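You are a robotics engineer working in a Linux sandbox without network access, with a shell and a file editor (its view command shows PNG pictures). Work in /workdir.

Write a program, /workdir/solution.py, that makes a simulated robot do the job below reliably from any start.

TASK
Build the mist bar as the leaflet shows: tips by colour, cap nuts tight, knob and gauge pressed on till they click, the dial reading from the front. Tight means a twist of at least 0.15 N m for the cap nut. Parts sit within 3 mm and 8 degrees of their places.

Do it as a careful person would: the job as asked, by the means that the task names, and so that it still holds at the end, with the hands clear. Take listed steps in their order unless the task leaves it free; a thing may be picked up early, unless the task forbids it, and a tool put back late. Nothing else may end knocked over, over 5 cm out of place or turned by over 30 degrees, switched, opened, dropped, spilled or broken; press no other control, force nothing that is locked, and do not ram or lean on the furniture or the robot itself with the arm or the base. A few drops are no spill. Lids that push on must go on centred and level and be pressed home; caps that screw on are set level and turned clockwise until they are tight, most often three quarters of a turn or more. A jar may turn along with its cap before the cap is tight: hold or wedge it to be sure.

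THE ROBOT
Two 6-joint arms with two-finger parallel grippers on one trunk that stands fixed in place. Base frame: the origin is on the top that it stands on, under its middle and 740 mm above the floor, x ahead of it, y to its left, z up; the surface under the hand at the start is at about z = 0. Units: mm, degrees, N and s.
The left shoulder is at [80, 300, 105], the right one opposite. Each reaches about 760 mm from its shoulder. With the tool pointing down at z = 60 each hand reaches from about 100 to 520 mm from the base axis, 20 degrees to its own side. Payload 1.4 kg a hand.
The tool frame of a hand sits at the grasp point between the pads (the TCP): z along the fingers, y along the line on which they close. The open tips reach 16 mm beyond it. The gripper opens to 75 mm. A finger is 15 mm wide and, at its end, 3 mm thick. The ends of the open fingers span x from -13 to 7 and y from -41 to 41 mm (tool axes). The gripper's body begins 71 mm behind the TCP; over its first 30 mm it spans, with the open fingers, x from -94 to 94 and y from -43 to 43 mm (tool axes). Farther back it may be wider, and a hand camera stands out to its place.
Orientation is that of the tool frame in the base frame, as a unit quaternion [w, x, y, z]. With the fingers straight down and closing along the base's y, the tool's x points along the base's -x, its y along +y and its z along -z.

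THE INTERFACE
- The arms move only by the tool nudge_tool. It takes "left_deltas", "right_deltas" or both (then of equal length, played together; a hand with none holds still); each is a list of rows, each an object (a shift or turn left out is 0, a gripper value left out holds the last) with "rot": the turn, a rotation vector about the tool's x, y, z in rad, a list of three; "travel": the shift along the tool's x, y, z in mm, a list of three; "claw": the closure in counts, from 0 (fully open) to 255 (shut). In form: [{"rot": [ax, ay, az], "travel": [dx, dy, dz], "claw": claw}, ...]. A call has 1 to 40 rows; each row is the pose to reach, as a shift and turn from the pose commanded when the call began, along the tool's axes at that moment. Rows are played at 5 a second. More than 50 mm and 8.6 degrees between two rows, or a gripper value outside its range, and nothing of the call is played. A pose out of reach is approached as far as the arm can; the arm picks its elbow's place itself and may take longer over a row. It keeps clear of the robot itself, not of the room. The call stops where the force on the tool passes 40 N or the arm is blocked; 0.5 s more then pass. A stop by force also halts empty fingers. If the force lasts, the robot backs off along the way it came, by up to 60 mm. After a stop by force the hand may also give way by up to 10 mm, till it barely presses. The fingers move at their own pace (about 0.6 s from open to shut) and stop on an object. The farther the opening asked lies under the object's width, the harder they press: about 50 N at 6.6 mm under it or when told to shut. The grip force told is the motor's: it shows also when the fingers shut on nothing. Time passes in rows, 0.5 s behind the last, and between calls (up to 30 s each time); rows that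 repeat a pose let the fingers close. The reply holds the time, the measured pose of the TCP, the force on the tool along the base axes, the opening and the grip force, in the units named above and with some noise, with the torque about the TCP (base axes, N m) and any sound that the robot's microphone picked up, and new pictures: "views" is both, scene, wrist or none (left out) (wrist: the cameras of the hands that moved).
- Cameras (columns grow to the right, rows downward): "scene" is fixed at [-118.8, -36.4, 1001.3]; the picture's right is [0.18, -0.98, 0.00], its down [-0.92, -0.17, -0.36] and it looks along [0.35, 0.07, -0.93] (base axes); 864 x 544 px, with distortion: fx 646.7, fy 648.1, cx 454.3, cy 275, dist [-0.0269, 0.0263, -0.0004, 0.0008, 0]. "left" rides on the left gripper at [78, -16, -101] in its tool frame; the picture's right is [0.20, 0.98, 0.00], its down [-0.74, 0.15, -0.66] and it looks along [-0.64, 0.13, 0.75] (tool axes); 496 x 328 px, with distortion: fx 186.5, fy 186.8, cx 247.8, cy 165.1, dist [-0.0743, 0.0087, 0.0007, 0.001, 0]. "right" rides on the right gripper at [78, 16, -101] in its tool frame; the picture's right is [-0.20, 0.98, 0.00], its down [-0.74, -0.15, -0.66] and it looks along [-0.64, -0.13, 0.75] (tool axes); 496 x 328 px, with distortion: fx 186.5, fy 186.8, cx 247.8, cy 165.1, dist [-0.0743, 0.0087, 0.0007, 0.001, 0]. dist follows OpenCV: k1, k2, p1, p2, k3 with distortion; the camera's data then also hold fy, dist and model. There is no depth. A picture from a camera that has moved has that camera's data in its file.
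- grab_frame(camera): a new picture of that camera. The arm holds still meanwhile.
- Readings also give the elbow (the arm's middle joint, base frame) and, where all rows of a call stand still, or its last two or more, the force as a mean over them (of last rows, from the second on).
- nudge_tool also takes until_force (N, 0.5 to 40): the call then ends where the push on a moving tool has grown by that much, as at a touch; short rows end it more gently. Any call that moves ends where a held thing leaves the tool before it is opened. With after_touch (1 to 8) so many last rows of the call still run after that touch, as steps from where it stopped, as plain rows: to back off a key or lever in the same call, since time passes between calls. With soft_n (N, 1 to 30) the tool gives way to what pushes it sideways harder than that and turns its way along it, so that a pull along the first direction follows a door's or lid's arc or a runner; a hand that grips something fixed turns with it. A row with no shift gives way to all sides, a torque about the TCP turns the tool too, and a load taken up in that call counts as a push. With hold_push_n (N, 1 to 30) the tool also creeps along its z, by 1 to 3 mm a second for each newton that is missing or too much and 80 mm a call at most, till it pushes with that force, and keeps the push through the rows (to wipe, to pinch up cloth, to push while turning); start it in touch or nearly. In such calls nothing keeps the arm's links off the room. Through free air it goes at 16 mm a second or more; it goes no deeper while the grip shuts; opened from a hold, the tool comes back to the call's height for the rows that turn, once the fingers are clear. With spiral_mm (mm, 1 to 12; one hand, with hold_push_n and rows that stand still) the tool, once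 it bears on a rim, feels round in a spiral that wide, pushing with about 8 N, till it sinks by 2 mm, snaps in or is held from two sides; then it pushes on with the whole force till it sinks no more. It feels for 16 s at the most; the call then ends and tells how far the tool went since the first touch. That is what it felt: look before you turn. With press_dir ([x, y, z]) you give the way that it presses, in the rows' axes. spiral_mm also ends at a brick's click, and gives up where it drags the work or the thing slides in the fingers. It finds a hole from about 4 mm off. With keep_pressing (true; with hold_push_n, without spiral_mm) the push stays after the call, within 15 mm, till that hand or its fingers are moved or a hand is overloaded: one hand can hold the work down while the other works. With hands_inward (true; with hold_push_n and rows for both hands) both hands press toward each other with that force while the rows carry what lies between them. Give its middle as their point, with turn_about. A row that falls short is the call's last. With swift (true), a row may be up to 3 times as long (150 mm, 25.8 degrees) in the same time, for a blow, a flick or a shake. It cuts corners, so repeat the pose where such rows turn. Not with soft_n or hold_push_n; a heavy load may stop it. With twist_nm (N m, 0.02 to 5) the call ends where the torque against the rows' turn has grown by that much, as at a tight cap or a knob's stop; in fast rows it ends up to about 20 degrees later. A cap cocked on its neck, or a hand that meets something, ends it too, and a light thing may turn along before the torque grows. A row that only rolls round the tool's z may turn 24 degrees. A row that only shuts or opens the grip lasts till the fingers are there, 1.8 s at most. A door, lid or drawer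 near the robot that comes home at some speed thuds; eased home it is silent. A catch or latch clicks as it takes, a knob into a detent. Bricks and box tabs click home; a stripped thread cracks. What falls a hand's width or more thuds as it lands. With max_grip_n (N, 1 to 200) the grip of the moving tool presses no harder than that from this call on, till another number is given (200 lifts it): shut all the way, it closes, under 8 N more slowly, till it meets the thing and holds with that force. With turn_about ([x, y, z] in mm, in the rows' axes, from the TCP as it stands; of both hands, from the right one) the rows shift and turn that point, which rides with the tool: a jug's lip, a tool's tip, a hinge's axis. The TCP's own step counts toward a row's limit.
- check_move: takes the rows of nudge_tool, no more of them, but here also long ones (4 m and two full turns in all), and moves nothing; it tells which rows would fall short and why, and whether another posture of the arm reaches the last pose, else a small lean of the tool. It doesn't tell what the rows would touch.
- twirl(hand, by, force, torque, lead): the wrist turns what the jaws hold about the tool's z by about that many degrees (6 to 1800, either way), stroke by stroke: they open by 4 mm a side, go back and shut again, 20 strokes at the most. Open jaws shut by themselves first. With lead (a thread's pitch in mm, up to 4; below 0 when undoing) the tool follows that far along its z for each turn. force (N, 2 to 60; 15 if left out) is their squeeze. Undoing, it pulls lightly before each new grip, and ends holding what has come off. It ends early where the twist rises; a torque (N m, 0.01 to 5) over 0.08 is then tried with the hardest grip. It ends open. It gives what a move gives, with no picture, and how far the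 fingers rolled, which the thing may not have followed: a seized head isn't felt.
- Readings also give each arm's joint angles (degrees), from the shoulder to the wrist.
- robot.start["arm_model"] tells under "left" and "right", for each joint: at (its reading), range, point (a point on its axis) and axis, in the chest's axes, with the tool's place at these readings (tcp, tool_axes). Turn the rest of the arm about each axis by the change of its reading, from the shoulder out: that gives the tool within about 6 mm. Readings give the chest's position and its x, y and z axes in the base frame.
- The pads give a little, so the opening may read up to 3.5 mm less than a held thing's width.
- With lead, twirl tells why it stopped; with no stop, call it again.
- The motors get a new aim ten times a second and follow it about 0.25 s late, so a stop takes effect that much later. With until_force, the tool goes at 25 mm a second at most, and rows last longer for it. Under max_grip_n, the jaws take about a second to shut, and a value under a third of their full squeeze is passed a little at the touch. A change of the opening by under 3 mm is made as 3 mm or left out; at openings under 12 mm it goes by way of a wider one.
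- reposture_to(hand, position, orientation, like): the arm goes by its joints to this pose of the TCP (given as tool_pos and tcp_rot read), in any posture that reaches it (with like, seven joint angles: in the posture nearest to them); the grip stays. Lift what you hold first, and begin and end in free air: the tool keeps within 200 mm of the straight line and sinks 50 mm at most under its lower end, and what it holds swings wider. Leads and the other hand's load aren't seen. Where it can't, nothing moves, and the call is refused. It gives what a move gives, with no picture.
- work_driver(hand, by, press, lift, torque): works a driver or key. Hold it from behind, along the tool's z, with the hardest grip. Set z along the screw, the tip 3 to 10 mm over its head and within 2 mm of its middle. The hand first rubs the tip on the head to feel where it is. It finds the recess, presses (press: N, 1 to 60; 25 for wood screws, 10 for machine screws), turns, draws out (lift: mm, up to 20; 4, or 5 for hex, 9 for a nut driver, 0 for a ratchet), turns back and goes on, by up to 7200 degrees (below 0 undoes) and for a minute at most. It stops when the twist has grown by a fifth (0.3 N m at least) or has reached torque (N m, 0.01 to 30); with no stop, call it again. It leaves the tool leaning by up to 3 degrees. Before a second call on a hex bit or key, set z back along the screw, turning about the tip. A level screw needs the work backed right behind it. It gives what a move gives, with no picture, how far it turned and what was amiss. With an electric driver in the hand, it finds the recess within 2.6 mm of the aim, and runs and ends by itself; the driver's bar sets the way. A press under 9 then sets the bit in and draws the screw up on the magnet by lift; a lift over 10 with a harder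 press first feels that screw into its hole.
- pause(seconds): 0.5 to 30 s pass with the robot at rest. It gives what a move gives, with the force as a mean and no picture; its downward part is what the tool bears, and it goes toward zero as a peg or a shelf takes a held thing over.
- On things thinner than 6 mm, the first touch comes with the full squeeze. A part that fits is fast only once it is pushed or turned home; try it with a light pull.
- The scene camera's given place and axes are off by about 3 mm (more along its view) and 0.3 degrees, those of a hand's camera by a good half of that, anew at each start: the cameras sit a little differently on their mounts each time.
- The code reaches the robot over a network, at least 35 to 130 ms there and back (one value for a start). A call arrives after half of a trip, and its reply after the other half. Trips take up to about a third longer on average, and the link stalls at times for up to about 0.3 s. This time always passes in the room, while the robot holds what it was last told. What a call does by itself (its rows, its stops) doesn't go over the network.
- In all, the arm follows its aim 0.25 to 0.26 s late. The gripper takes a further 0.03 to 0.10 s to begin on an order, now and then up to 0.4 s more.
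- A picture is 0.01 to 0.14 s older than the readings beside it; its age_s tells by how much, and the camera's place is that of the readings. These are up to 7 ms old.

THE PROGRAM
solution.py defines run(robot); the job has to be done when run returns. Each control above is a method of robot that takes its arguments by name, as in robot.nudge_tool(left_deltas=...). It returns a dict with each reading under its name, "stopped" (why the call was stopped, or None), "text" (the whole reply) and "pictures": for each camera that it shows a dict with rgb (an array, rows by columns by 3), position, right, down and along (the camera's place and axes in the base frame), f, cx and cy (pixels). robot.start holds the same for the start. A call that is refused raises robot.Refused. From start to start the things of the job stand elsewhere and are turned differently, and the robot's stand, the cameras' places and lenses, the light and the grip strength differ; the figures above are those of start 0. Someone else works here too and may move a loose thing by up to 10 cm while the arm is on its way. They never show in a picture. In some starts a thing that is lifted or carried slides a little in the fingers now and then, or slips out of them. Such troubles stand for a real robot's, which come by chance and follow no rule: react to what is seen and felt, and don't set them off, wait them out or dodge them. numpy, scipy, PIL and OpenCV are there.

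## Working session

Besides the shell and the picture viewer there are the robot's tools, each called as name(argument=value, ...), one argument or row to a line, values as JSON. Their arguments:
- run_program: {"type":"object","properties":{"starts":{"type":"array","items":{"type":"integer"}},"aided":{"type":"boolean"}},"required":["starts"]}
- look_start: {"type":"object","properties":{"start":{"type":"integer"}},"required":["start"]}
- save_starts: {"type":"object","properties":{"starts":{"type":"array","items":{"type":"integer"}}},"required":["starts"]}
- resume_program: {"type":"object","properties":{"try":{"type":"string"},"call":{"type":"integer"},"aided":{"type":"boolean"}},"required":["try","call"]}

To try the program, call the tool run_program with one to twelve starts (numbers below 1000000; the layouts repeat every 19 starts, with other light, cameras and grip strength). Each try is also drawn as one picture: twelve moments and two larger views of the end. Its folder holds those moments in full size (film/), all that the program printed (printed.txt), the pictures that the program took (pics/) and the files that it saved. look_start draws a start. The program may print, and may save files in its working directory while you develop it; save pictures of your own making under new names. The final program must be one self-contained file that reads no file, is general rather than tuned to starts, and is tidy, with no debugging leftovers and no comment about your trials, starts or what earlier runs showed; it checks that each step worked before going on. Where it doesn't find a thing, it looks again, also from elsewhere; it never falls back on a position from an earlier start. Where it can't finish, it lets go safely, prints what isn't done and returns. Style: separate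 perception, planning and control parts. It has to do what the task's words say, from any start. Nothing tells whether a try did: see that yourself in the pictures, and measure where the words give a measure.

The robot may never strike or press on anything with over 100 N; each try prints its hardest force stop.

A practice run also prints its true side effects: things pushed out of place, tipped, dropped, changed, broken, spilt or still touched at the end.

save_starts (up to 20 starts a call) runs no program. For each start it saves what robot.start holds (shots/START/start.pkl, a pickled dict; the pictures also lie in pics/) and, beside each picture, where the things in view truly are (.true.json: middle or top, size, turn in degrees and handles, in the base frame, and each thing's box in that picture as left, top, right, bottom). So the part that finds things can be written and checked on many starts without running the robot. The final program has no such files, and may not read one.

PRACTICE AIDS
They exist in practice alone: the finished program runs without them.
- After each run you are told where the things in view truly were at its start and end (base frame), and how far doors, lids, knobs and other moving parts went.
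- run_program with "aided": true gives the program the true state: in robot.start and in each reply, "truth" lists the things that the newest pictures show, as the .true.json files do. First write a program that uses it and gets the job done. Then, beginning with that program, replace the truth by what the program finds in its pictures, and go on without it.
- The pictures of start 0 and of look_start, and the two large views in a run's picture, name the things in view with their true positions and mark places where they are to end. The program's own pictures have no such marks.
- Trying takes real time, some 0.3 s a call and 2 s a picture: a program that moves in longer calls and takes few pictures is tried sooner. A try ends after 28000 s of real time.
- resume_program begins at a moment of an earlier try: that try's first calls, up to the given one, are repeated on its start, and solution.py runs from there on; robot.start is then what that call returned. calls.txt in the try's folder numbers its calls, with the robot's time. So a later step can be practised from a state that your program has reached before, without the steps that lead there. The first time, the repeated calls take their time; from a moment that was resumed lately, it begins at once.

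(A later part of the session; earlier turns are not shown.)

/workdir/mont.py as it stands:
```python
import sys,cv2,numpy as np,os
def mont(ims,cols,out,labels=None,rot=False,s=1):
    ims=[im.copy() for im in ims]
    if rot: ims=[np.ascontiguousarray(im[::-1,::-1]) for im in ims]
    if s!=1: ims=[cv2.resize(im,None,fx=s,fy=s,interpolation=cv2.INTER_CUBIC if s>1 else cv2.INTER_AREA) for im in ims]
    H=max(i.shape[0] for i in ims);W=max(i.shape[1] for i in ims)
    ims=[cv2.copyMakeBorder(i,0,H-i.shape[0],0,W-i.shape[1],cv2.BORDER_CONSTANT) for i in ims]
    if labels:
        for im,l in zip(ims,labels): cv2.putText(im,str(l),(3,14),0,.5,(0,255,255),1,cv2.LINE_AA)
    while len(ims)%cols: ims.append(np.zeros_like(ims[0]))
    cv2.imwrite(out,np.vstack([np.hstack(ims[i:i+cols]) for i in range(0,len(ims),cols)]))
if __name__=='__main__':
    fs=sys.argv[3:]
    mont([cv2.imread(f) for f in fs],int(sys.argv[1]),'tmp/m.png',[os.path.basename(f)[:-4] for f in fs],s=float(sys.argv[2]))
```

```bash
cd /workdir; ls; wc -l src/*.py solution.py devkit.py
```

```text
__pycache__
build.sh
cal0.py
crop.py
dev0.py
devkit.py
kin0.py
lab.py
lastpics.py
mist.py
mont.py
pics
runs
shots
solution.py
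src
start0
t1.py
t10.py
t11.py
t12.py
t13.py
t14.py
t15.py
t16.py
t17.py
t18.py
t2.py
t3.py
t4.py
t5.py
t6.py
t7.py
t8.py
t9.py
tmp
u1.py
u10.py
u11.py
u2.py
u3.py
u4.py
u5.py
u6.py
u7.py
u8.py
u9.py
vis0.py
  247 src/a_geometry.py
  202 src/b_models.py
  280 src/c_pictures.py
  152 src/d_calibration.py
  282 src/e_things.py
  174 src/f_planning.py
  124 src/g_control.py
   72 src/h_skills.py
   72 solution.py
   77 devkit.py
 1682 total
```

```bash
cd /workdir; cat solution.py; head -c 9000 runs/012_start2/printed.txt
```

```text
import sys
sys.path.insert(0,'/workdir')
from devkit import *
SHOT=[]
def shot(hand,items,c,tag): 
    im=draw(hand.look(),items,4,c,36);im=np.ascontiguousarray(im);cv2.putText(im,tag,(3,14),0,.5,(0,255,255),1,cv2.LINE_AA);SHOT.append(im)
def relocate(w,pic,part,reach):
    return located(part,[pic],w.scene.solids(without=part),reach)
def take(w,r,move):
    hand=w.hand_of(move.arm);part=move.part;kd=part.kind
    w.travel(hand,move.grasp,opening=move.opening,look=True)
    tool=move.grasp
    for lift in(None,0,0):
        if lift is not None:
            if hand.tool[2,3]-tool[2,3]>30: hand.glide(raised(tool,22),100)
            hand.settle(tool,.8,1.0,look=True)
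        new=relocate(w,hand.look(),part,6);d=new.middle-part.middle;part.pose=new.pose;tool=shifted(tool,d)
        if 0: print('  look',lift,'score %.2f'%new.score,'d',d[:2],'off',(tool-hand.tool)[:3,3],tstr(r,kd,part.middle))
        if lift==0 and norm((tool-hand.tool)[:2,3])<1.0: break
    hand.close(kd.grip_force);pic=hand.look()
    new=relocate(w,pic,part,4);H=inverse(pic.tool)@new.pose
    print('  closed w %.1f F %.1f'%(hand.opening,hand.reply[hand.side+'_grip_force']),'score %.2f'%new.score,'mid in tool',apply(H,kd.shape.middle),'plan',apply(inverse(move.grasp),move.part.middle),tstr(r,kd,new.middle))
    shot(hand,new.solids(),new.middle,kd.name+' closed')
    w.scene.loose.remove(part)
    hand.glide(raised(hand.tool,30),60,look=True);pic=hand.look()
    s=sight(pic,kd.shape,pic.tool@H,pic.gripper(),4)
    if 0: print('  lifted',hand.reply['stopped'],'shift',s.pixel-pic.pixels(apply(pic.tool@H,kd.shape.middle)),'score %.2f'%s.score,tstr(r,kd,apply(pic.tool@H,kd.shape.middle)))
    return hand,H
def note(hand): return ' | '.join(l for l in hand.reply['text'].split('\n') if not l.startswith(('left','right','time_s','chest')) and 'pics/' not in l)[:330]
def insert(w,r,hand,kd,H,REL,n,entry,push,high=0):
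    def tool_for(p):
        R=turn_onto(unit(REL[:3,:3]@H[:3,2]),Z_AXIS)@REL[:3,:3]
        return pose(p-R@H[:3,3],R)
    mouth0=np.r_[w.scene.port(n)[:2,3],entry];mouth=mouth0
    w.travel(hand,tool_for(mouth),[apply(H,[[0,0,0]])])
    hand.glide(tool_for(mouth+(0,0,9+high)),80,look=True)
    for i in range(3):
        pic=hand.look();P=pic.tool@H
        sh=w.scene.bar_shift(pic,[(kd.shape,P)]);mouth=mouth0+sh
        e=mouth-P[:3,3]
        print('  aim',i,w.scene.debug,sh,'err',e,tstr(r,kd,apply(P,kd.shape.middle)-sh))
        if i==2 or i and norm(e[:2])<1: break
        hand.settle(tool_for(mouth+(0,0,3)),.5,1.5,2,look=True)
    shot(hand,[(kd.shape,P)],mouth,'aim');t0=hand.reply['time_s']
    hand.hold(2,hold_push_n=push,spiral_mm=4,press_dir=hand.downward(),look=True);pic=hand.look();P=pic.tool@H
    sh=w.scene.bar_shift(pic,[(kd.shape,P)]);mouth=mouth0+sh
    print('  down %.1fs'%(hand.reply['time_s']-t0),'got',mouth-P[:3,3],'F',hand.reply[hand.side+'_force'],tstr(r,kd,apply(P,kd.shape.middle)-sh),note(hand))
    shot(hand,[(kd.shape,P)],mouth,'down')
    if kd is NUT:
        print('  call',len(r.log));t0=hand.reply['time_s']
        hand.take_in(r.twirl(hand=hand.side,by=720,force=15,torque=.25,lead=1.5));hand.aim=hand.joints
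        print('  twirl %.1f'%(hand.reply['time_s']-t0),tstr(r,kd,mouth),note(hand))
    else: hand.open(kd.grip_width+8)
    hand.glide(raised(hand.tool,25),60,look=True)
    print('  left',tstr(r,kd,mouth0))
    shot(hand,[],mouth,'left')
    return mouth0
def run(robot):
    r=Rec(robot)
    try:
        w=Worker(r);w.survey();sc=w.scene;print('surveyed',len(r.log),len(sc.loose),r.log[-1][2]['time_s'])
        pickle.dump({h.side:h.arm.errors for h in w.hands},open('errors.pkl','wb'))
        for kd,n,seat,entry,depth,push in [(STRAINER,n,26,48,13,5) for n in(1,2,3)]+[(SEAL,n,53,62,6,4) for n in(1,2,3)]+[(TIPS[c],n,57,62,5,5) for n,c in zip((1,2,3),sc.patch_colours)]+[(NUT,n,42,48,5,6) for n in(1,2,3)]+[(SPOOL,0,22,48,12,5),(KNOB,0,51,60,9,25),(GAUGE,4,34,48,14,25)]:
            goal=raised(sc.port(n),seat-46)
            ms=[m for p in sc.loose if p.kind is kd for m in w.planner.moves(p,[goal],entry-depth-seat)]
            if not ms: print('no move',kd.name);continue
            m=min(ms,key=lambda m:m.cost);print(kd.name,n,w.hand_of(m.arm).side,yt(m.grasp),yt(m.release),'call',len(r.log))
            hand,H=take(w,r,m)
            mouth=insert(w,r,hand,kd,H,m.release,n,entry,push,22*(kd is NUT))
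            sc.fitted.append(Part(kd,pose((*mouth[:2],seat))))
    finally:
        r.save();mont(SHOT,12,'shots.png',s=.6)
surveyed 27 15 76.4
strainer 1 left 45/0 -30/0 call 27
  closed w 16.1 F 20.7 score 1.10 mid in tool [-0.65  0.31 16.29] plan [-0.9   0.63 15.75] T[1.6, 0.7, 0.2] t1 z[0.0, 36.0]
  aim 0 5 [-0.39 -1.18  0.1 ] err [ 1.06 -0.07 -6.46] T[0.5, 0.6, 2.8] t0 z[57.0, 93.0]
  aim 1 5 [ 0.22 -0.72  0.17] err [ 0.4   0.81 -2.27] T[1.0, 0.4, 2.0] t0 z[52.0, 88.0]
  down 19.0s got [-0.74  0.21 18.71] F [1.4, -0.2, 9.6] T[1.0, 0.6, 2.0] t1 z[31.0, 68.0] the left tool went since the first touch: [0.2, 0.3, 0.0]
  left T[1.6, 0.6, -4.0] t0 z[26.0, 62.0]
strainer 2 left 30/0 -45/0 call 43
  closed w 0.5 F 0.0 score 0.00 mid in tool [ 4.55  3.73 -1.82] plan [ 0.09 -0.83 15.75] T[-10.8, -21.6, -9.7] t83 z[-4.0, 20.0]
  aim 0 5 [-0.45 -1.8  -0.59] err [-4.93  1.15  0.64] T?
  aim 1 5 [-0.81 -2.32 -0.74] err [-5.02  1.04  0.61] T?
  aim 2 5 [-0.9  -2.46 -0.55] err [-5.04  0.99  0.61] T?
  down 17.3s got [-5.14  1.37  0.68] F [4.0, -4.1, 10.2] T? the left tool went since the first touch: [0.1, 0.2, 0.0]
  left T?
strainer 3 left 0/10 -45/10 call 68
  closed w 16.6 F 20.8 score 1.05 mid in tool [-2.46  2.61 13.99] plan [ 0.27  0.57 16.68] T[0.4, -1.5, 0.3] t8 z[-1.0, 37.0]
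  aim 0 4 [-0.5  -0.69 -0.44] err [-3.21  4.35  0.34] T[0.2, -0.3, 0.6] t8 z[47.0, 85.0]
  aim 1 4 [-0.31 -0.42 -0.65] err [-3.41  4.5   0.26] T[0.1, -0.2, 0.5] t8 z[47.0, 86.0]
  aim 2 4 [-0.49 -0.6  -0.57] err [-3.37  4.56  0.33] T[0.2, -0.1, 0.6] t8 z[47.0, 86.0]
  down 17.3s got [-5.21  6.45  0.22] F [0.6, -1.2, 7.3] T[-0.6, -0.2, 0.6] t10 z[47.0, 86.0] the left tool went since the first touch: [-0.3, -0.1, -0.5]
  left T[6.3, -4.4, 18.0] t0 z[48.0, 84.0]
seal 1 left -15/0 -30/0 call 93
  closed w 0.0 F 21.5 score 1.74 mid in tool [-18.1   -6.15  13.59] plan [-1.4 -0.5 12. ] T[0.6, 0.8, -0.0] t0 z[12.0, 16.0]
  aim 0 4 [-1.06 -0.68  0.91] err [ 13.   -13.14   5.55] T?
  aim 1 4 [-1.13 -0.91  0.37] err [ 13.77 -10.91  10.09] T?
  aim 2 4 [-0.67  0.11  0.68] err [ 13.54 -10.55  12.02] T?
  down 18.7s got [ 20.62 -16.93  28.95] F [-3.9, 6.3, 7.6] T? the left tool went since the first touch: [-4.5, 3.9, 1.0]
  left T?
seal 2 left 15/0 -45/0 call 118
  closed w 12.0 F 12.8 score 1.36 mid in tool [11.43  0.26  8.91] plan [ 0.46 -0.2  12.  ] T[1.4, 1.6, 0.0] t1 z[12.0, 16.0]
  aim 0 5 [-0.42 -1.75  0.28] err [-2.62  0.5  -3.01] T[0.8, 1.1, 2.0] t3 z[66.0, 72.0]
  aim 1 5 [-0.16 -1.41  0.43] err [-0.93  0.17  0.12] T[0.5, 0.8, 2.1] t2 z[64.0, 68.0]
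  down 18.1s got [-0.87  0.37 10.2 ] F [-3.7, 2.0, 6.5] T[0.6, 1.0, 2.2] t3 z[53.0, 59.0] the left tool went since the first touch: [-0.1, 0.2, 0.1] | stops so far: 1, the hardest at 49 N
  left T[1.4, 0.6, -12.0] t2 z[48.0, 53.0]
seal 3 left 45/-10 45/-10 call 137
  closed w 16.3 F 10.2 score 1.39 mid in tool [5.67 0.59 8.55] plan [ 4.96 -3.5  13.68] T[1.2, 0.4, -0.0] t2 z[12.0, 17.0]
  aim 0 2 [-0.64 -1.49  4.13] err [-2.09  1.46 10.95] T[1.2, 0.1, 10.0] t50 z[53.0, 72.0]
  aim 1 3 [-1.07 -2.11  0.55] err [-4.53  1.88  8.73] T[0.8, 0.5, 6.7] t49 z[52.0, 71.0]
  aim 2 3 [-0.68 -2.27  1.47] err [-3.57  1.13  9.27] T[1.7, -0.2, 7.3] t49 z[52.0, 71.0]
  down 17.2s got [-3.73  1.91 11.63] F [5.1, -0.8, 7.9] T[0.6, 0.5, 9.6] t49 z[52.0, 71.0] the left tool went since the first touch: [-0.4, -0.1, 0.1] | stops so far: 1, the hardest at 49 N
  left T?
red tip 1 right -60/20 60/20 call 162
  closed w 9.7 F 31.3 score 1.28 mid in tool [ 1.94  0.34 15.28] plan [ 1.73  0.86 14.44] T[0.6, -3.0, 1.0] t1 z[5.0, 23.0]
  aim 0 3 [-1.31  1.22  0.91] err [-2.01  0.48 -4.63] T[2.5, 2.1, 1.4] t0 z[68.0, 86.0]
  aim 1 3 [-1.41  1.27  0.34] err [-2.23 -1.73 -6.06] T[2.4, 2.9, 0.9] t1 z[69.0, 88.0]
  aim 2 3 [-0.91  0.74  0.6 ] err [ 0.03 -0.94 -3.54] T[2.6, 2.7, 1.5] t1 z[67.0, 85.0]
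  down 18.7s got [-1.   -3.34  1.1 ] F [-2.1, -1.5, 7.9] T[3.1, 2.1, 1.2] t6 z[62.0, 81.0] the right tool went since the first touch: [0.1, 0.8, -0.3] | stops so far: 1, the hardest at 49 N
  left T?
yellow tip 2 left -120/10 -45/10 call 180
  closed w 9.9 F 21.6 score 1.43 mid in tool [ 6.26  0.52 15.85] plan [-1.86  1.01 14.26] T[2.4, 2.7, -0.0] t1 z[4.0, 22.0]
  aim 0 4 [0.76 0.44 0.42] err [-3.43 32.67 -4.51] T[-0.1, 1.5, 3.5] t1 z[70.0, 88.0]
  aim 1 4 [0.63 0.3  0.49] err [-3.91 31.81  1.82] T[-0.6, 1.7, 3.8] t1 z[64.0, 82.0]
  aim 2 4 [0.43 0.51 0.18] err [-4.88 31.54  0.7 ] T[-0.6, 1.4, 3.7] t0 z[65.0, 83.0]
  down 19.5s got [-5.07 33.08 31.51] F [-0.8, 0.1, 7.5] T[-0.3, 1.6, 3.5] t3 z[34.0, 53.0] the left tool went since the first touch: [-0.6, -0.3, 0.4] | stops so far: 1, the hardest at 49 N
  left T[3.4, -30.4, -19.0] t0 z[34.0, 52.0]
blue tip 3 right 90/0 -15/0 call 208
  closed w 0.0 F 32.8 score 0.00 mid in tool [-21.78 -11.16  12.38] plan [-0.49 -0.75 13.  ] T[0.6, 0.6, 0.0] t0 z[4.0, 22.0]
  aim 0 3 [0.01 1.64 1.18] err [ 7.64 15.75 24.56] T?
  aim 1 3 [-0.93  1.26  0.78] err [ 5.61 11.75 28.29] T?
  aim 2 3 [0.05 0.38 0.81] err [ 8.02 13.35 29.65] T?
  down 17.7s got [11.21 11.96 34.85] F [-5.6, -0.6, 6.8] T? the right tool went since the first touch: [-0.8, 0.1, 0.2] | stops so far: 1, the hardest at 49 N
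  left T?
cap nut 1 left -60/0 -30/0 call 234
  closed w 0.0 F 5.2 score 0.00 mid in tool [-3.41  2.61  4.8 ] plan [-0.    0.   12.65] T?
  aim 0 4 [ 0.44 -0.09  0.57] err [  4.2   -3.4  -13.91] T?
  aim 1 4 [ 0.68 -0.93 -0.82] err [ 9.59 -6.49 -3.87] T?
  aim 2 4 [ 1.03 -0.84 -0.63] err [ 9.63 -6.53 -3.7 ] T?
  down 17.3s got [10.96 -7.11 -2.97] F [-4.3, 2.7, 8.8] T? the left tool went since the first touch: [-0.3, 0.3, -0.6] | stops so far: 1, the hardest at 49 N
  call 258
  twirl 2.1 T? stops so far: 1, the hardest at 49 N | fingers rolled: 0.0 | strokes: 0 | stopped: the jaws are shut, and hold nothing
  left T?
cap nut 2 left -75/0 -45/0 call 260
  closed w 0.0 F 10.2 score 1.31 mid in tool [24.62 -7.41  2.39] plan [ 3.11  0.46 12.65] T[0.4, 0.2, 0.6] t0 z[0.0, 25.0]
  aim 0 3 [-0.17 -0.72 -0.58] err [-18.41   8.47 -17.27] T?
  aim 1 3 [ 0.49 -0.63  0.44] err [-21.32  12.27  12.66] T?
  aim 2 3 [-0.18 -0.99  0.7 ] err [-21.39  11.18  12.31] T?
  down 20.1s got [-23.68  13.71  51.43] F [1.8, -4.2, 9.8] T? the left tool went since the first touch: [0.1, 0.2, 0.0] | stops so far: 1, the hardest at 49 N
  call 283
  twirl 2.2 T? stops so far: 1, the hardest at 49 N | fingers rolled: 0.0 | strokes: 0 | stopped: the jaws are shut, and hold nothing
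  left T?
cap nut 3 right 105/0 90/0 call 285
  closed w 0.0 F 2.6 score 1.31 mid in tool [-14.91   3.03  25.94] plan [ 0.95 -0.97 12.65] T[-0.7, 1.5, 0.6] t0 z[0.0, 25.0]
  aim 0 2 [ 1.04 -0.58  4.63] err [-20.86   6.13  -2.19] T?
  aim 1 2 [0.39 1.53 0.04] err [-21.08  10.57  16.51] T?
  aim 2 2 [-0.18  1.24  0.57] err [-22.7    6.17  21.57] T?
  down 18.5s got [-22.01   7.71  39.73] F [0.0, 0.9, 8.0] T? the right tool went since the first touch: [-0.1, 0.3, -0.1] | stops so far: 1, the hardest at 49 N
  call 310
  twirl 2.2 T? stops so far: 1, the hardest at 49 N | fingers rolled: 0.0 | strokes: 0 | stopped: the jaws are shut, and hold nothing
  left T?
spool 0 left -75/0 -30/0 call 312
  closed w 13.1 F 31.0 score 1.08 mid in tool [ 3.71  0.77 -1.77] plan [-0.25  0.43 12.  ] T[1.1, -0.1, 0.0] t0 z[0.0, 38.0]
  aim 0 2 [ 1.25 -0.08 -0.71] err [-0.96  1.06  0.52] T[2.8, -0.2, 0.5] t1 z[48.0, 86.0]
  aim 1 2 [ 1.01 -0.58 -0.88] err [-1.34  1.06  0.59] T[2.4, -0.4, 0.6] t1 z[48.0, 86.0]
  aim 2 2 [ 1.15 -0.28 -1.59] err [-1.06  0.98  0.28] T[2.7, -0.4, 0.3] t1 z[48.0, 86.0]
  down 17.3s got [-1.38  1.07  0.84] F [-1.3, 1.1, 8.3] T[2.7, -0.5, 0.8] t2 z[48.0, 86.0] the left tool went since the first touch: [-0.2, 0.0, -0.1] | stops so far: 1, the hardest at 49 N
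  left T?
knob 0 left 15/0 -30/0 call 338
  closed w 32.9 F 42.2 score 1.49 mid in tool [ 1.66 -0.41  5.71] plan [-0.13 -0.89 11.25] T[3.1, 2.3, 0.3] t0 z[0.0, 18.0]
  aim 0 2 [ 0.3  -1.08 -0.61] err [-0.48  0.72  3.33] T[3.2, -0.6, -0.4] t1 z[55.0, 74.0]
  aim 1 2 [ 1.09 -0.18 -0.63] err [-3.58  3.33  8.8 ] T[4.1, -0.0, -0.9] t1 z[49.0, 68.0]
  aim 2 2 [ 0.86 -0.   -0.54] err [-4.79  2.56  8.41] T[3.9, -0.8, -1.3] t1 z[50.0, 68.0]
  down 17.7s got [-5.97  3.55 10.8 ] F [-1.5, 1.2, 11.1] T[4.0, -0.1, -0.9] t1 z[48.0, 66.0] the left tool went since the first touch: [-0.3, -0.1, -0.1] | stops so far: 1, the hardest at 49 N
  left T[8.7, -3.4, -3.0] t0 z[48.0, 66.0]
gauge 4 right 30/0 30/0 call 363
  closed w 38.9 F 41.6 score 1.71 mid in tool [10.15  0.51  6.38] plan [ 0.01 -0.69 18.25] T[0.8, -0.3, 0.3] t1 z[4.0, 42.0]
  aim 0 1 [-0.95  1.75 -0.16] err [-9.75 -4.85  0.6 ] T[1.7, 1.3, 0.9] t2 z[47.0, 87.0]
  aim 1 1 [-1.22  2.29 -0.2 ] err [-9.82 -4.92  0.77] T[1.8, 0.3, 1.0] t3 z[47.0, 87.0]
  aim 2 1 [-0.93  2.3  -0.08] err [-9.68 -4.92  0.6 ] T[2.0, 1.2, 0.9] t2 z[47.0, 87.0]
  down 17.0s got [-9.85 -5.36  1.3 ] F [1.6, 0.9, 11.4] T[1.0, 0.9, 1.6] t3 z[47.0, 87.0] the right tool went since the first touch: [-0.4, 0.2, 0.1] | stops so far: 1, the hardest at 49 N
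  left T[9.2, 4.6, 19.0] t0 z[48.0, 86.0]
```

```bash
cd /workdir; cat src/a_geometry.py src/b_models.py
```

```text
"""Builds the mist bar with a two-armed robot.

The joint readings are some degrees off, so the program first calibrates both
arms against the bar and then steers each grasp and insertion by the hand cameras.

Parts of this file: geometry, models, perception, planning, control, the job.
Lengths are in mm, angles in radians, and poses are 4 x 4 matrices.
"""
import itertools
from dataclasses import dataclass, field
from functools import cached_property, lru_cache

import cv2
import numpy as np
from scipy import ndimage
from scipy.spatial import ConvexHull
from scipy.spatial.transform import Rotation

# =============================================================================
# Geometry
# =============================================================================

X_AXIS, Y_AXIS, Z_AXIS = np.eye(3)
rad, deg, norm = np.radians, np.degrees, np.linalg.norm


def unit(v):
    return v / np.maximum(norm(v, axis=-1, keepdims=True), 1e-12)


def wrap(angle):
    return (angle + np.pi) % (2 * np.pi) - np.pi


def turn(vector):
    """Rotation matrix of a rotation vector."""
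    return cv2.Rodrigues(np.asarray(vector, float))[0]


def turn_vector(matrix):
    return Rotation.from_matrix(matrix).as_rotvec()


def turn_onto(a, b):
    """The smallest rotation that takes the unit vector a to the unit vector b."""
    axis = np.cross(a, b)
    if norm(axis) < 1e-9:
        return np.eye(3) if a @ b > 0 else turn(np.pi * unit(np.cross(a, np.roll(a, 1) + 0.1)))
    return turn(unit(axis) * angle_between(a, b))


def angle_between(a, b):
    return np.arctan2(norm(np.cross(a, b)), a @ b)


def heading_of(v):
    return np.arctan2(v[..., 1], v[..., 0])


def squared_up(rows):
    """The rotation whose axes are nearest to three rounded unit vectors."""
    return Rotation.from_matrix(np.array(rows, float).T).as_matrix()


def pose(position=(0, 0, 0), rotation=None):
    result = np.eye(4)
    result[:3, 3] = position
    if rotation is not None:
        result[:3, :3] = rotation
    return result


def flat_pose(x, y, yaw, z=0.0):
    return pose((x, y, z), turn(yaw * Z_AXIS))


def inverse(frame):
    return pose(-frame[:3, 3] @ frame[:3, :3], frame[:3, :3].T)


def apply(frame, points):
    return np.asarray(points, float) @ frame[:3, :3].T + frame[:3, 3]


def shifted(frames, shift):
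    result = np.array(frames)
    result[..., :3, 3] += shift
    return result


def raised(frames, height):
    return shifted(frames, height * Z_AXIS)


def moved(frame, step):
    """The frame shifted by step[:3] and turned about its own origin by step[3:]."""
    return pose(frame[:3, 3] + step[:3], turn(step[3:]) @ frame[:3, :3])


def step_between(start, end):
    """The step for which moved(start, step) is end."""
    return np.r_[end[:3, 3] - start[:3, 3], turn_vector(end[:3, :3] @ start[:3, :3].T)]


def flat_distance(a, b):
    return norm(np.asarray(a)[..., :2] - np.asarray(b)[..., :2], axis=-1)


def points_along(start, end, gap):
    """Points about `gap` apart between two ends, and their common direction."""
    count = max(1, int(round(norm(end - start) / gap)))
    share = (np.arange(count)[:, None] + 0.5) / count
    return start + share * (end - start), np.tile(unit(end - start), (count, 1))


def jacobian(function, x, delta=1e-4):
    value = function(x)
    return value, np.stack([(function(x + e) - value) / delta for e in delta * np.eye(len(x))], -1)


class Turned:
    """A solid of revolution about z.

    Each row of the profile is a radius, a height and the material of the band
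    that leads there from the row before.
    """

    def __init__(self, *rows):
        self.profile = np.array([row[:2] for row in rows], float)
        self.materials = [row[2] for row in rows[1:]]
        self.radius = self.profile[:, 0].max()
        self.bottom, self.top = self.profile[:, 1].min(), self.profile[:, 1].max()
        self.middle = np.array([0, 0, (self.bottom + self.top) / 2])
        self.bound = np.hypot(self.radius, (self.top - self.bottom) / 2)
        (r0, z0), (r1, z1) = self.profile[:-1].T, self.profile[1:].T
        z1 = np.where(z1 == z0, z0 + 0.01, z1)  # a flat ring counts as a very flat cone
        self.slope = (r1 - r0) / (z1 - z0)
        self.start = r0, z0
        self.span = np.minimum(z0, z1), np.maximum(z0, z1)

    def cast(self, eye, rays):
        """Distance along each unit ray to the surface (inf for a miss), and the band hit."""
        level = self.start[0] + self.slope * (eye[2] - self.start[1])
        rise = self.slope * rays[:, 2:]
        a = (rays[:, :2] ** 2).sum(1, keepdims=True) - rise ** 2
        b = (rays[:, :2] @ eye[:2])[:, None] - level * rise
        with np.errstate(invalid="ignore", divide="ignore"):
            root = np.sqrt(b * b - a * (eye[:2] @ eye[:2] - level ** 2))
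            distance = np.stack([-b - root, -b + root]) / a
            height = eye[2] + distance * rays[:, 2:]
            hit = (distance > 0) & (height >= self.span[0]) & (height <= self.span[1])
        distance = np.where(hit, distance, np.inf).min(0)
        return distance.min(1), distance.argmin(1)

    def edges(self, eye, gap):
        """Points and directions along the rims, and along the silhouette as seen from `eye`."""
        pieces = []
        for r, z in np.unique(self.profile[self.profile[:, 0] > 1], axis=0):
            angle = np.linspace(0, 2 * np.pi, max(8, int(2 * np.pi * r / gap)), endpoint=False)
            ring = np.c_[np.cos(angle), np.sin(angle), 0 * angle]
            pieces.append((r * ring + z * Z_AXIS, np.cross(Z_AXIS, ring)))
        aside = max(norm(eye[:2]), 1e-6)
        for (r0, z0), (r1, z1) in zip(self.profile, self.profile[1:]):
            lean = (r0 + (r1 - r0) * (eye[2] - z0) / (z1 - z0)) / aside if z1 - z0 > 1.5 else 1
            if abs(lean) < 0.95:
                for angle in heading_of(eye) + np.arccos(lean) * np.array([-1, 1]):
                    out = np.array([np.cos(angle), np.sin(angle), 0])
                    pieces.append(points_along(r0 * out + z0 * Z_AXIS, r1 * out + z1 * Z_AXIS,
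                                               gap * norm(eye) / aside))
        return tuple(map(np.vstack, zip(*pieces)))

    def rests(self):
        """The ways in which it can rest on a level surface: its axis' lean and its middle's height."""
        section = np.vstack([self.profile, self.profile * (-1, 1)]) - (0, self.middle[2])
        hull = ConvexHull(section)
        for ends, (out, up, offset) in zip(section[hull.simplices], hull.equations):
            reach = ends @ (-up, out)
            if out > -1e-6 and min(-reach.min(), reach.max()) > 0.25 * -offset:
                yield abs(np.arctan2(out, -up)), -offset

    def distance(self, points):
        """Signed distance from the enclosing cylinder."""
        beside = norm(points[..., :2], axis=-1) - self.radius
        beyond = np.abs(points[..., 2] - self.middle[2]) - (self.top - self.bottom) / 2
        return np.maximum(beside, beyond)


class Convex:
    """The convex hull of some corners."""

    def __init__(self, corners):
        self.corners = np.array(corners, float)
        self.hull = ConvexHull(self.corners)
        self.planes = np.unique(self.hull.equations.round(6), axis=0)
        self.middle = self.corners.mean(0)
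        self.bound = norm(self.corners - self.middle, axis=1).max()

    def cast(self, eye, rays):
        slope = rays @ self.planes[:, :3].T
        with np.errstate(invalid="ignore", divide="ignore"):
            distance = -(self.planes[:, :3] @ eye + self.planes[:, 3]) / slope
        enter = np.where(slope < 0, distance, -np.inf).max(1)
        leave = np.where(slope >= 0, distance, np.inf).min(1)
        return np.where((enter < leave) & (enter > 0), enter, np.inf), np.zeros(len(rays), int)

    def edges(self, eye, gap):
        """Points and directions along the silhouette as seen from `eye`."""
        facing = self.hull.equations[:, :3] @ eye + self.hull.equations[:, 3] > 0
        faces, sides = np.nonzero(facing[:, None] & ~facing[self.hull.neighbors])
        pieces = [points_along(*self.corners[np.delete(self.hull.simplices[face], side)], gap)
                  for face, side in zip(faces, sides)]
        return tuple(map(np.vstack, zip(*pieces)))

    def distance(self, points):
        """Signed distance from the nearest face's plane."""
        return (points @ self.planes[:, :3].T + self.planes[:, 3]).max(-1)

    def surface(self, gap):
        """Points that cover the surface, at most about `gap` apart."""
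        points = [self.corners[self.hull.vertices]]
        for triangle in self.corners[self.hull.simplices]:
            count = int(np.ceil(norm(triangle - np.roll(triangle, 1, 0), axis=1).max() / gap))
            weights = [(i, j, count - i - j) for i in range(count + 1) for j in range(count + 1 - i)]
            points.append(np.array(weights) @ triangle / count)
        points = np.vstack(points)
        _, kept = np.unique((points / gap).round(), axis=0, return_index=True)
        return np.vstack([self.corners[self.hull.vertices], points[kept]])


def box(xs, ys, zs):
    return Convex(list(itertools.product(xs, ys, zs)))


def cylinder(radius, height):
    return Turned((0, 0), (radius, 0, None), (radius, height, None), (0, height, None))


def clearances(points, solids, most=30.0):
    """The distance of each point from some solids, each given with its pose; `most` if it is farther."""
    flat = points.reshape(-1, 3)
    least, low, high = np.full(len(flat), most), flat.min(0), flat.max(0)
    for solid, frame in solids:
        middle, reach = apply(frame, solid.middle), solid.bound + most
        if norm(middle - middle.clip(low, high)) < reach:
            near = np.flatnonzero(((flat - middle) ** 2).sum(1) < reach ** 2)
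            least[near] = np.minimum(least[near], solid.distance(apply(inverse(frame), flat[near])))
    return least.reshape(points.shape[:-1])


# =============================================================================
# Models of the parts, the fixtures and the robot
# =============================================================================

@dataclass(frozen=True, eq=False)
class Kind:
    """A kind of part. Its frame has z along its axis, from its foot up."""
    name: str
    count: int
    shape: Turned
    colour: str          # the material by which it is found
    grip_height: float   # where the pads take it, from its foot
    grip_depth: float    # how far the fingertips reach beyond that place
    grip_width: float
    grip_force: float


def tip_kind(colour):
    shape = Turned((0, 12), (3.6, 12, colour), (3.6, 0, colour), (8.4, 0, colour), (8.4, 2.5, colour),
                   (5.8, 2.5, colour), (5.6, 14.3, colour), (3.6, 18, colour), (0, 18, colour))
    return Kind(colour + " tip", 1, shape, colour, 10, 3, 11.5, 25)


TIP_COLOURS = ("red", "yellow", "blue")
TIPS = {colour: tip_kind(colour) for colour in TIP_COLOURS}
STRAINER = Kind("strainer", 3, Turned(
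    (0, 0), (5.5, 0, "steel"), (5.5, 22, "steel"), (8.5, 22, "green"), (8.5, 26.4, "green"),
    (3.1, 26.4, "green"), (3.1, 35.5, "green"), (0, 35.5, "green")), "green", 24.5, 6, 17, 25)
SEAL = Kind("seal", 3, Turned(
    (3.9, 0), (8.5, 0, "black"), (8.5, 4, "black"), (3.9, 4, "black"), (3.9, 0, "black")), "black", 2, 3, 17, 15)
NUT = Kind("cap nut", 3, Turned(
    (11.5, 0), (15.7, 0, "black"), (15.7, 24.7, "black"), (6, 24.7, "black"), (6, 22, "black"),
    (11.5, 22, "black"), (11.5, 0, "black")), "black", 17, 7, 32, 30)
SPOOL = Kind("spool", 1, Turned(
    (0, 0), (5.5, 0, "brass"), (6.9, 3, "brass"), (6.9, 25.7, "brass"), (3.3, 25.7, "brass"), (3.3, 38, "brass"),
    (0, 38, "brass")), "brass", 21, 5, 14, 30)
KNOB = Kind("knob", 1, Turned(
    (0, 0), (17, 0, "orange"), (17, 15, "orange"), (16, 17.5, "orange"), (0, 17.5, "orange")), "orange", 11, 6, 34, 45)
GAUGE = Kind("gauge", 1, Turned(
    (0, 0), (5, 0, "brass"), (5, 14, "brass"), (8, 14, "brass"), (8, 22, "brass"), (19.8, 22, "steel"),
    (19.8, 37.5, "steel"), (0, 37.5, "white")), "white", 30, 8, 40, 45)
KINDS = (GAUGE, KNOB, NUT, STRAINER, *TIPS.values(), SPOOL, SEAL)

# The bar's frame lies on the table under its middle, with x away from the robot.
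BAR_TOP, PORT_TOP = 33.0, 46.0
VALVE_PORT, NOZZLE_PORTS, GAUGE_PORT = 0, (1, 2, 3), 4
PORT_PLACES = np.array([(7, y, PORT_TOP) for y in (125, 60, 0, -60, -125)])
PORT_SHAPES = [Turned((outer, BAR_TOP - PORT_TOP), (outer, 0, "brass"), (bore, 0, "brass"), (bore, -30, "brass"))
               for outer, bore in ((12.3, 7.5), (11, 6.5), (11, 6.5), (11, 6.5), (12.3, 5.5))]
PATCH_PLACES = np.array([(-18.5, y, BAR_TOP) for y in (60, 0, -60)])
BAR_BLOCKS = [box((-25, 25), (-160, 160), (0, BAR_TOP)), box((16, 62), (82, 102), (0, 46)),
              box((16, 62), (-102, -82), (0, 46)), box((-9, 9), (160, 195), (0, 25))]


@dataclass(frozen=True)
class BoardLayout:
    """What a board carries. Its x runs along its length, and its raised strip lies at positive y."""
    holes: list   # the open ones in the strip
    pegs: list    # each a solid with its pose
    seats: list   # each a kind and where its foot is when the board holds it


BOARD_SIZE, STRIP_TOP = (170, 100), 14
BOARD_BLOCKS = [(box((-85, 85), (-50, 50), (0, 4)), pose()), (box((-85, 85), (6, 50), (0, STRIP_TOP)), pose())]
BOARD_LAYOUTS = [
    BoardLayout([(x, 28, STRIP_TOP) for x in (-55, 0, 55)], [(cylinder(3, 17), pose((x, -26, 0))) for x in (-55, 0, 55)],
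                [(SEAL, (x, -26, 12)) for x in (-55, 0, 55)]),
    BoardLayout([(-45, 28, STRIP_TOP)], [(cylinder(3, 12), pose((x, -32, 0))) for x in (-55, 0, 55)],
                [(GAUGE, (40, 28, 4))])]

# The leaflet leans back from its lower edge, which runs along its frame's y.
LEAFLET_WIDTH = 420
LEAFLET_BLOCK = Convex([(x, y, z) for y in (-LEAFLET_WIDTH / 2, LEAFLET_WIDTH / 2)
                        for x, z in ((0, 0), (195, 0), (130, 265), (195, 265))])

TABLE_HALF_WIDTH = 600  # the bar is in the table's middle
MAST, ARM_FOOT = cylinder(55, 1000), cylinder(62, 175)

# The gripper, in the tool's frame. A finger's pad lies in the plane y = 0.
FINGER_REACH = 15.5
FINGERTIP = [(6.6, 0, 14.8), (-4.8, 0, 15), (6.6, 2.7, 14.8), (-4.8, 2.7, 15),
             (6.6, 0, -12), (-27, 0, -12), (6.8, 7.3, -12), (-12, 7.3, -12)]
FINGER_SHANK = FINGERTIP[4:] + [(7, 0, -62), (-88, 0, -62), (7, 28, -62), (-88, 14, -62)]
FINGERS = {side: [Convex(np.array(corners) * (1, side, 1)) for corners in (FINGERTIP, FINGER_SHANK)]
           for side in (-1, 1)}
GRIPPER_BLOCKS = [box((-94, 12), (-60, 60), (-145, -62)), box((-150, 12), (-45, 45), (-260, -145))]
CAMERA_BLOCK = box((-23, 23), (-23, 23), (-25, 0))  # in the camera's frame


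def gripper_solids(opening):
    """The gripper's solids, each with its pose in the tool's frame."""
    fingers = [(piece, pose(side * opening / 2 * Y_AXIS)) for side in FINGERS for piece in FINGERS[side]]
    return fingers + [(block, pose()) for block in GRIPPER_BLOCKS]


class Arm:
    """The joints of one arm, and how its true pose differs from what its motors read.

    `errors` holds the offset of each joint, the TCP's remaining shift in the
    start posture, the shift and turn of the camera on its mount, and how much
    more than usual the big joints and the wrist sag under the arm's weight.
    """

    OFFSETS, SHIFT, MOUNT, SOFTNESS = slice(0, 6), slice(6, 9), slice(9, 15), slice(15, 17)
    ERROR_SPREAD = np.r_[rad([0.5, 0.4, 0.4, 3.5, 2.5, 2.0]), [2.5] * 3, [1.7] * 3, [rad(0.17)] * 3, 0.3, 0.3]
    PLAY = rad([0.09, 0.04, 0.04, 0.1, 0.1, 0.07])      # what no calibration takes out
    LINK_MASSES = np.array([0, 1.5, 1.0, 0.5, 0.4, 0.9])  # kg
    GIVE = rad([0, 0.05, 0.06, 0.47, 0.75, 0])           # per N m

    def __init__(self, model, chest, mount):
        real = [i for i, axis in enumerate(model["axis"]) if norm(axis) > 0.5]
        self.real = real
        self.home = rad(model["at"])[real]
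        self.limits = rad(model["range"])[real].T
        self.points = apply(chest, model["point"])[real]
        self.axes = unit(np.array(model["axis"])[real] @ chest[:3, :3].T)
        self.home_tool = chest @ pose(model["tcp"], squared_up(model["tool_axes"]))
        self.twists = np.zeros((6, 4, 4))
        self.twists[:, :3, :3] = np.cross(np.eye(3), self.axes[:, None])
        self.twists[:, :3, 3] = np.cross(self.points, self.axes)
        self.base = self.points[0] * (1, 1, 0)
        self.nominal_mount = mount
        self.errors = np.zeros(len(self.ERROR_SPREAD))

    def chain(self, joints):
        """The tool's pose as read, and a point and the direction of each joint's axis."""
        angle = (joints - self.home)[..., None, None]
        steps = np.eye(4) + np.sin(angle) * self.twists + (1 - np.cos(angle)) * (self.twists @ self.twists)
        frames = np.stack(list(itertools.accumulate(np.moveaxis(steps, -3, 0), np.matmul)), -3)
        points = (frames[..., :3, :3] @ self.points[..., None])[..., 0] + frames[..., :3, 3]
        return frames[..., -1, :, :] @ self.home_tool, points, (frames[..., :3, :3] @ self.axes[..., None])[..., 0]

    def read_tool(self, joints):
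        return self.chain(joints)[0]

    def true_joints(self, joints, errors):
        tool, points, axes = self.chain(joints)
        hand = points[..., 5:, :] + 40 * tool[..., None, :3, 2]
        centres = np.concatenate([(points[..., :-1, :] + points[..., 1:, :]) / 2, hand], -2)
        moments = np.cumsum((self.LINK_MASSES[:, None] * centres)[..., ::-1, :], -2)[..., ::-1, :]
        levers = moments - np.cumsum(self.LINK_MASSES[::-1])[::-1, None] * points
        torques = (np.cross(levers, -9.81e-3 * Z_AXIS) * axes).sum(-1)
        return joints + errors[self.OFFSETS] + torques * self.GIVE * (1 + np.repeat(errors[self.SOFTNESS], 3))

    def drift(self, errors):
        """The shift that leaves the TCP's reading about right in the start posture."""
        return errors[self.SHIFT] + (self.home_tool - self.read_tool(self.true_joints(self.home, errors)))[:3, 3]

    def tool(self, joints, errors=None):
        """The tool's true pose at these joint readings."""
        errors = self.errors if errors is None else errors
        return shifted(self.read_tool(self.true_joints(joints, errors)), self.drift(errors))

    def mount(self, errors=None):
        """The camera's true pose in the tool's frame."""
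        return moved(self.nominal_mount, (self.errors if errors is None else errors)[self.MOUNT])

    def usable_limits(self):
        """Readings between which both the controller and the true joints allow a joint to go."""
        offsets = self.errors[self.OFFSETS]
        return self.limits[0] - np.minimum(offsets, 0), self.limits[1] - np.maximum(offsets, 0)

    def posture_for(self, targets):
        """Rough joints for tool poses that point more or less down."""
        azimuth = heading_of(targets[..., :3, 3] - self.base)
        joints = np.broadcast_to(self.home, azimuth.shape + (6,)).copy()
        joints[..., 0] += self.axes[0, 2] * wrap(azimuth - heading_of(self.points[3] - self.base))
        facing = heading_of(np.cross(targets[..., :3, 1], Z_AXIS))
        joints[..., 5] = wrap(facing - azimuth).clip(*self.limits[:, 5])
        return joints

    def solve_read(self, targets, joints, limits, rounds=14):
        """Joints within the limits whose readings come nearest to the targets; position counts most."""
        joints = np.array(joints)
        for _ in range(rounds):
            tool, points, axes = self.chain(joints)
            miss = np.concatenate([(targets - tool)[..., :3, 3], 15 * np.cross(
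                tool[..., :3, :3], targets[..., :3, :3], axis=-2).sum(-1)], -1)
            if np.abs(miss).max() < 1e-3:
                break
            moves = np.concatenate([np.cross(axes, tool[..., None, :3, 3] - points), 30 * axes], -1)
            for _ in range(2):
                normal = moves @ np.swapaxes(moves, -1, -2) + np.eye(6)
                step = np.linalg.solve(normal, moves @ miss[..., None])[..., 0]
                pinned = ((joints <= limits[0]) & (step < 0)) | ((joints >= limits[1]) & (step > 0))
                if not pinned.any():
                    break
                moves = moves * ~pinned[..., None]
            step /= np.maximum(1, np.abs(step).max(-1, keepdims=True) / 0.4)
            joints = (joints + step).clip(*limits)
        return joints

    def solve(self, targets, joints=None):
        """Joint readings at which the tool truly comes nearest to the targets."""
        joints = self.posture_for(targets) if joints is None else joints
        targets, (low, high) = shifted(targets, -self.drift(self.errors)), self.usable_limits()
        for rounds in (14, 3):
            error = self.true_joints(joints, self.errors) - joints
            joints = self.solve_read(targets, joints + error, (low + error, high + error), rounds) - error
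        return joints
```

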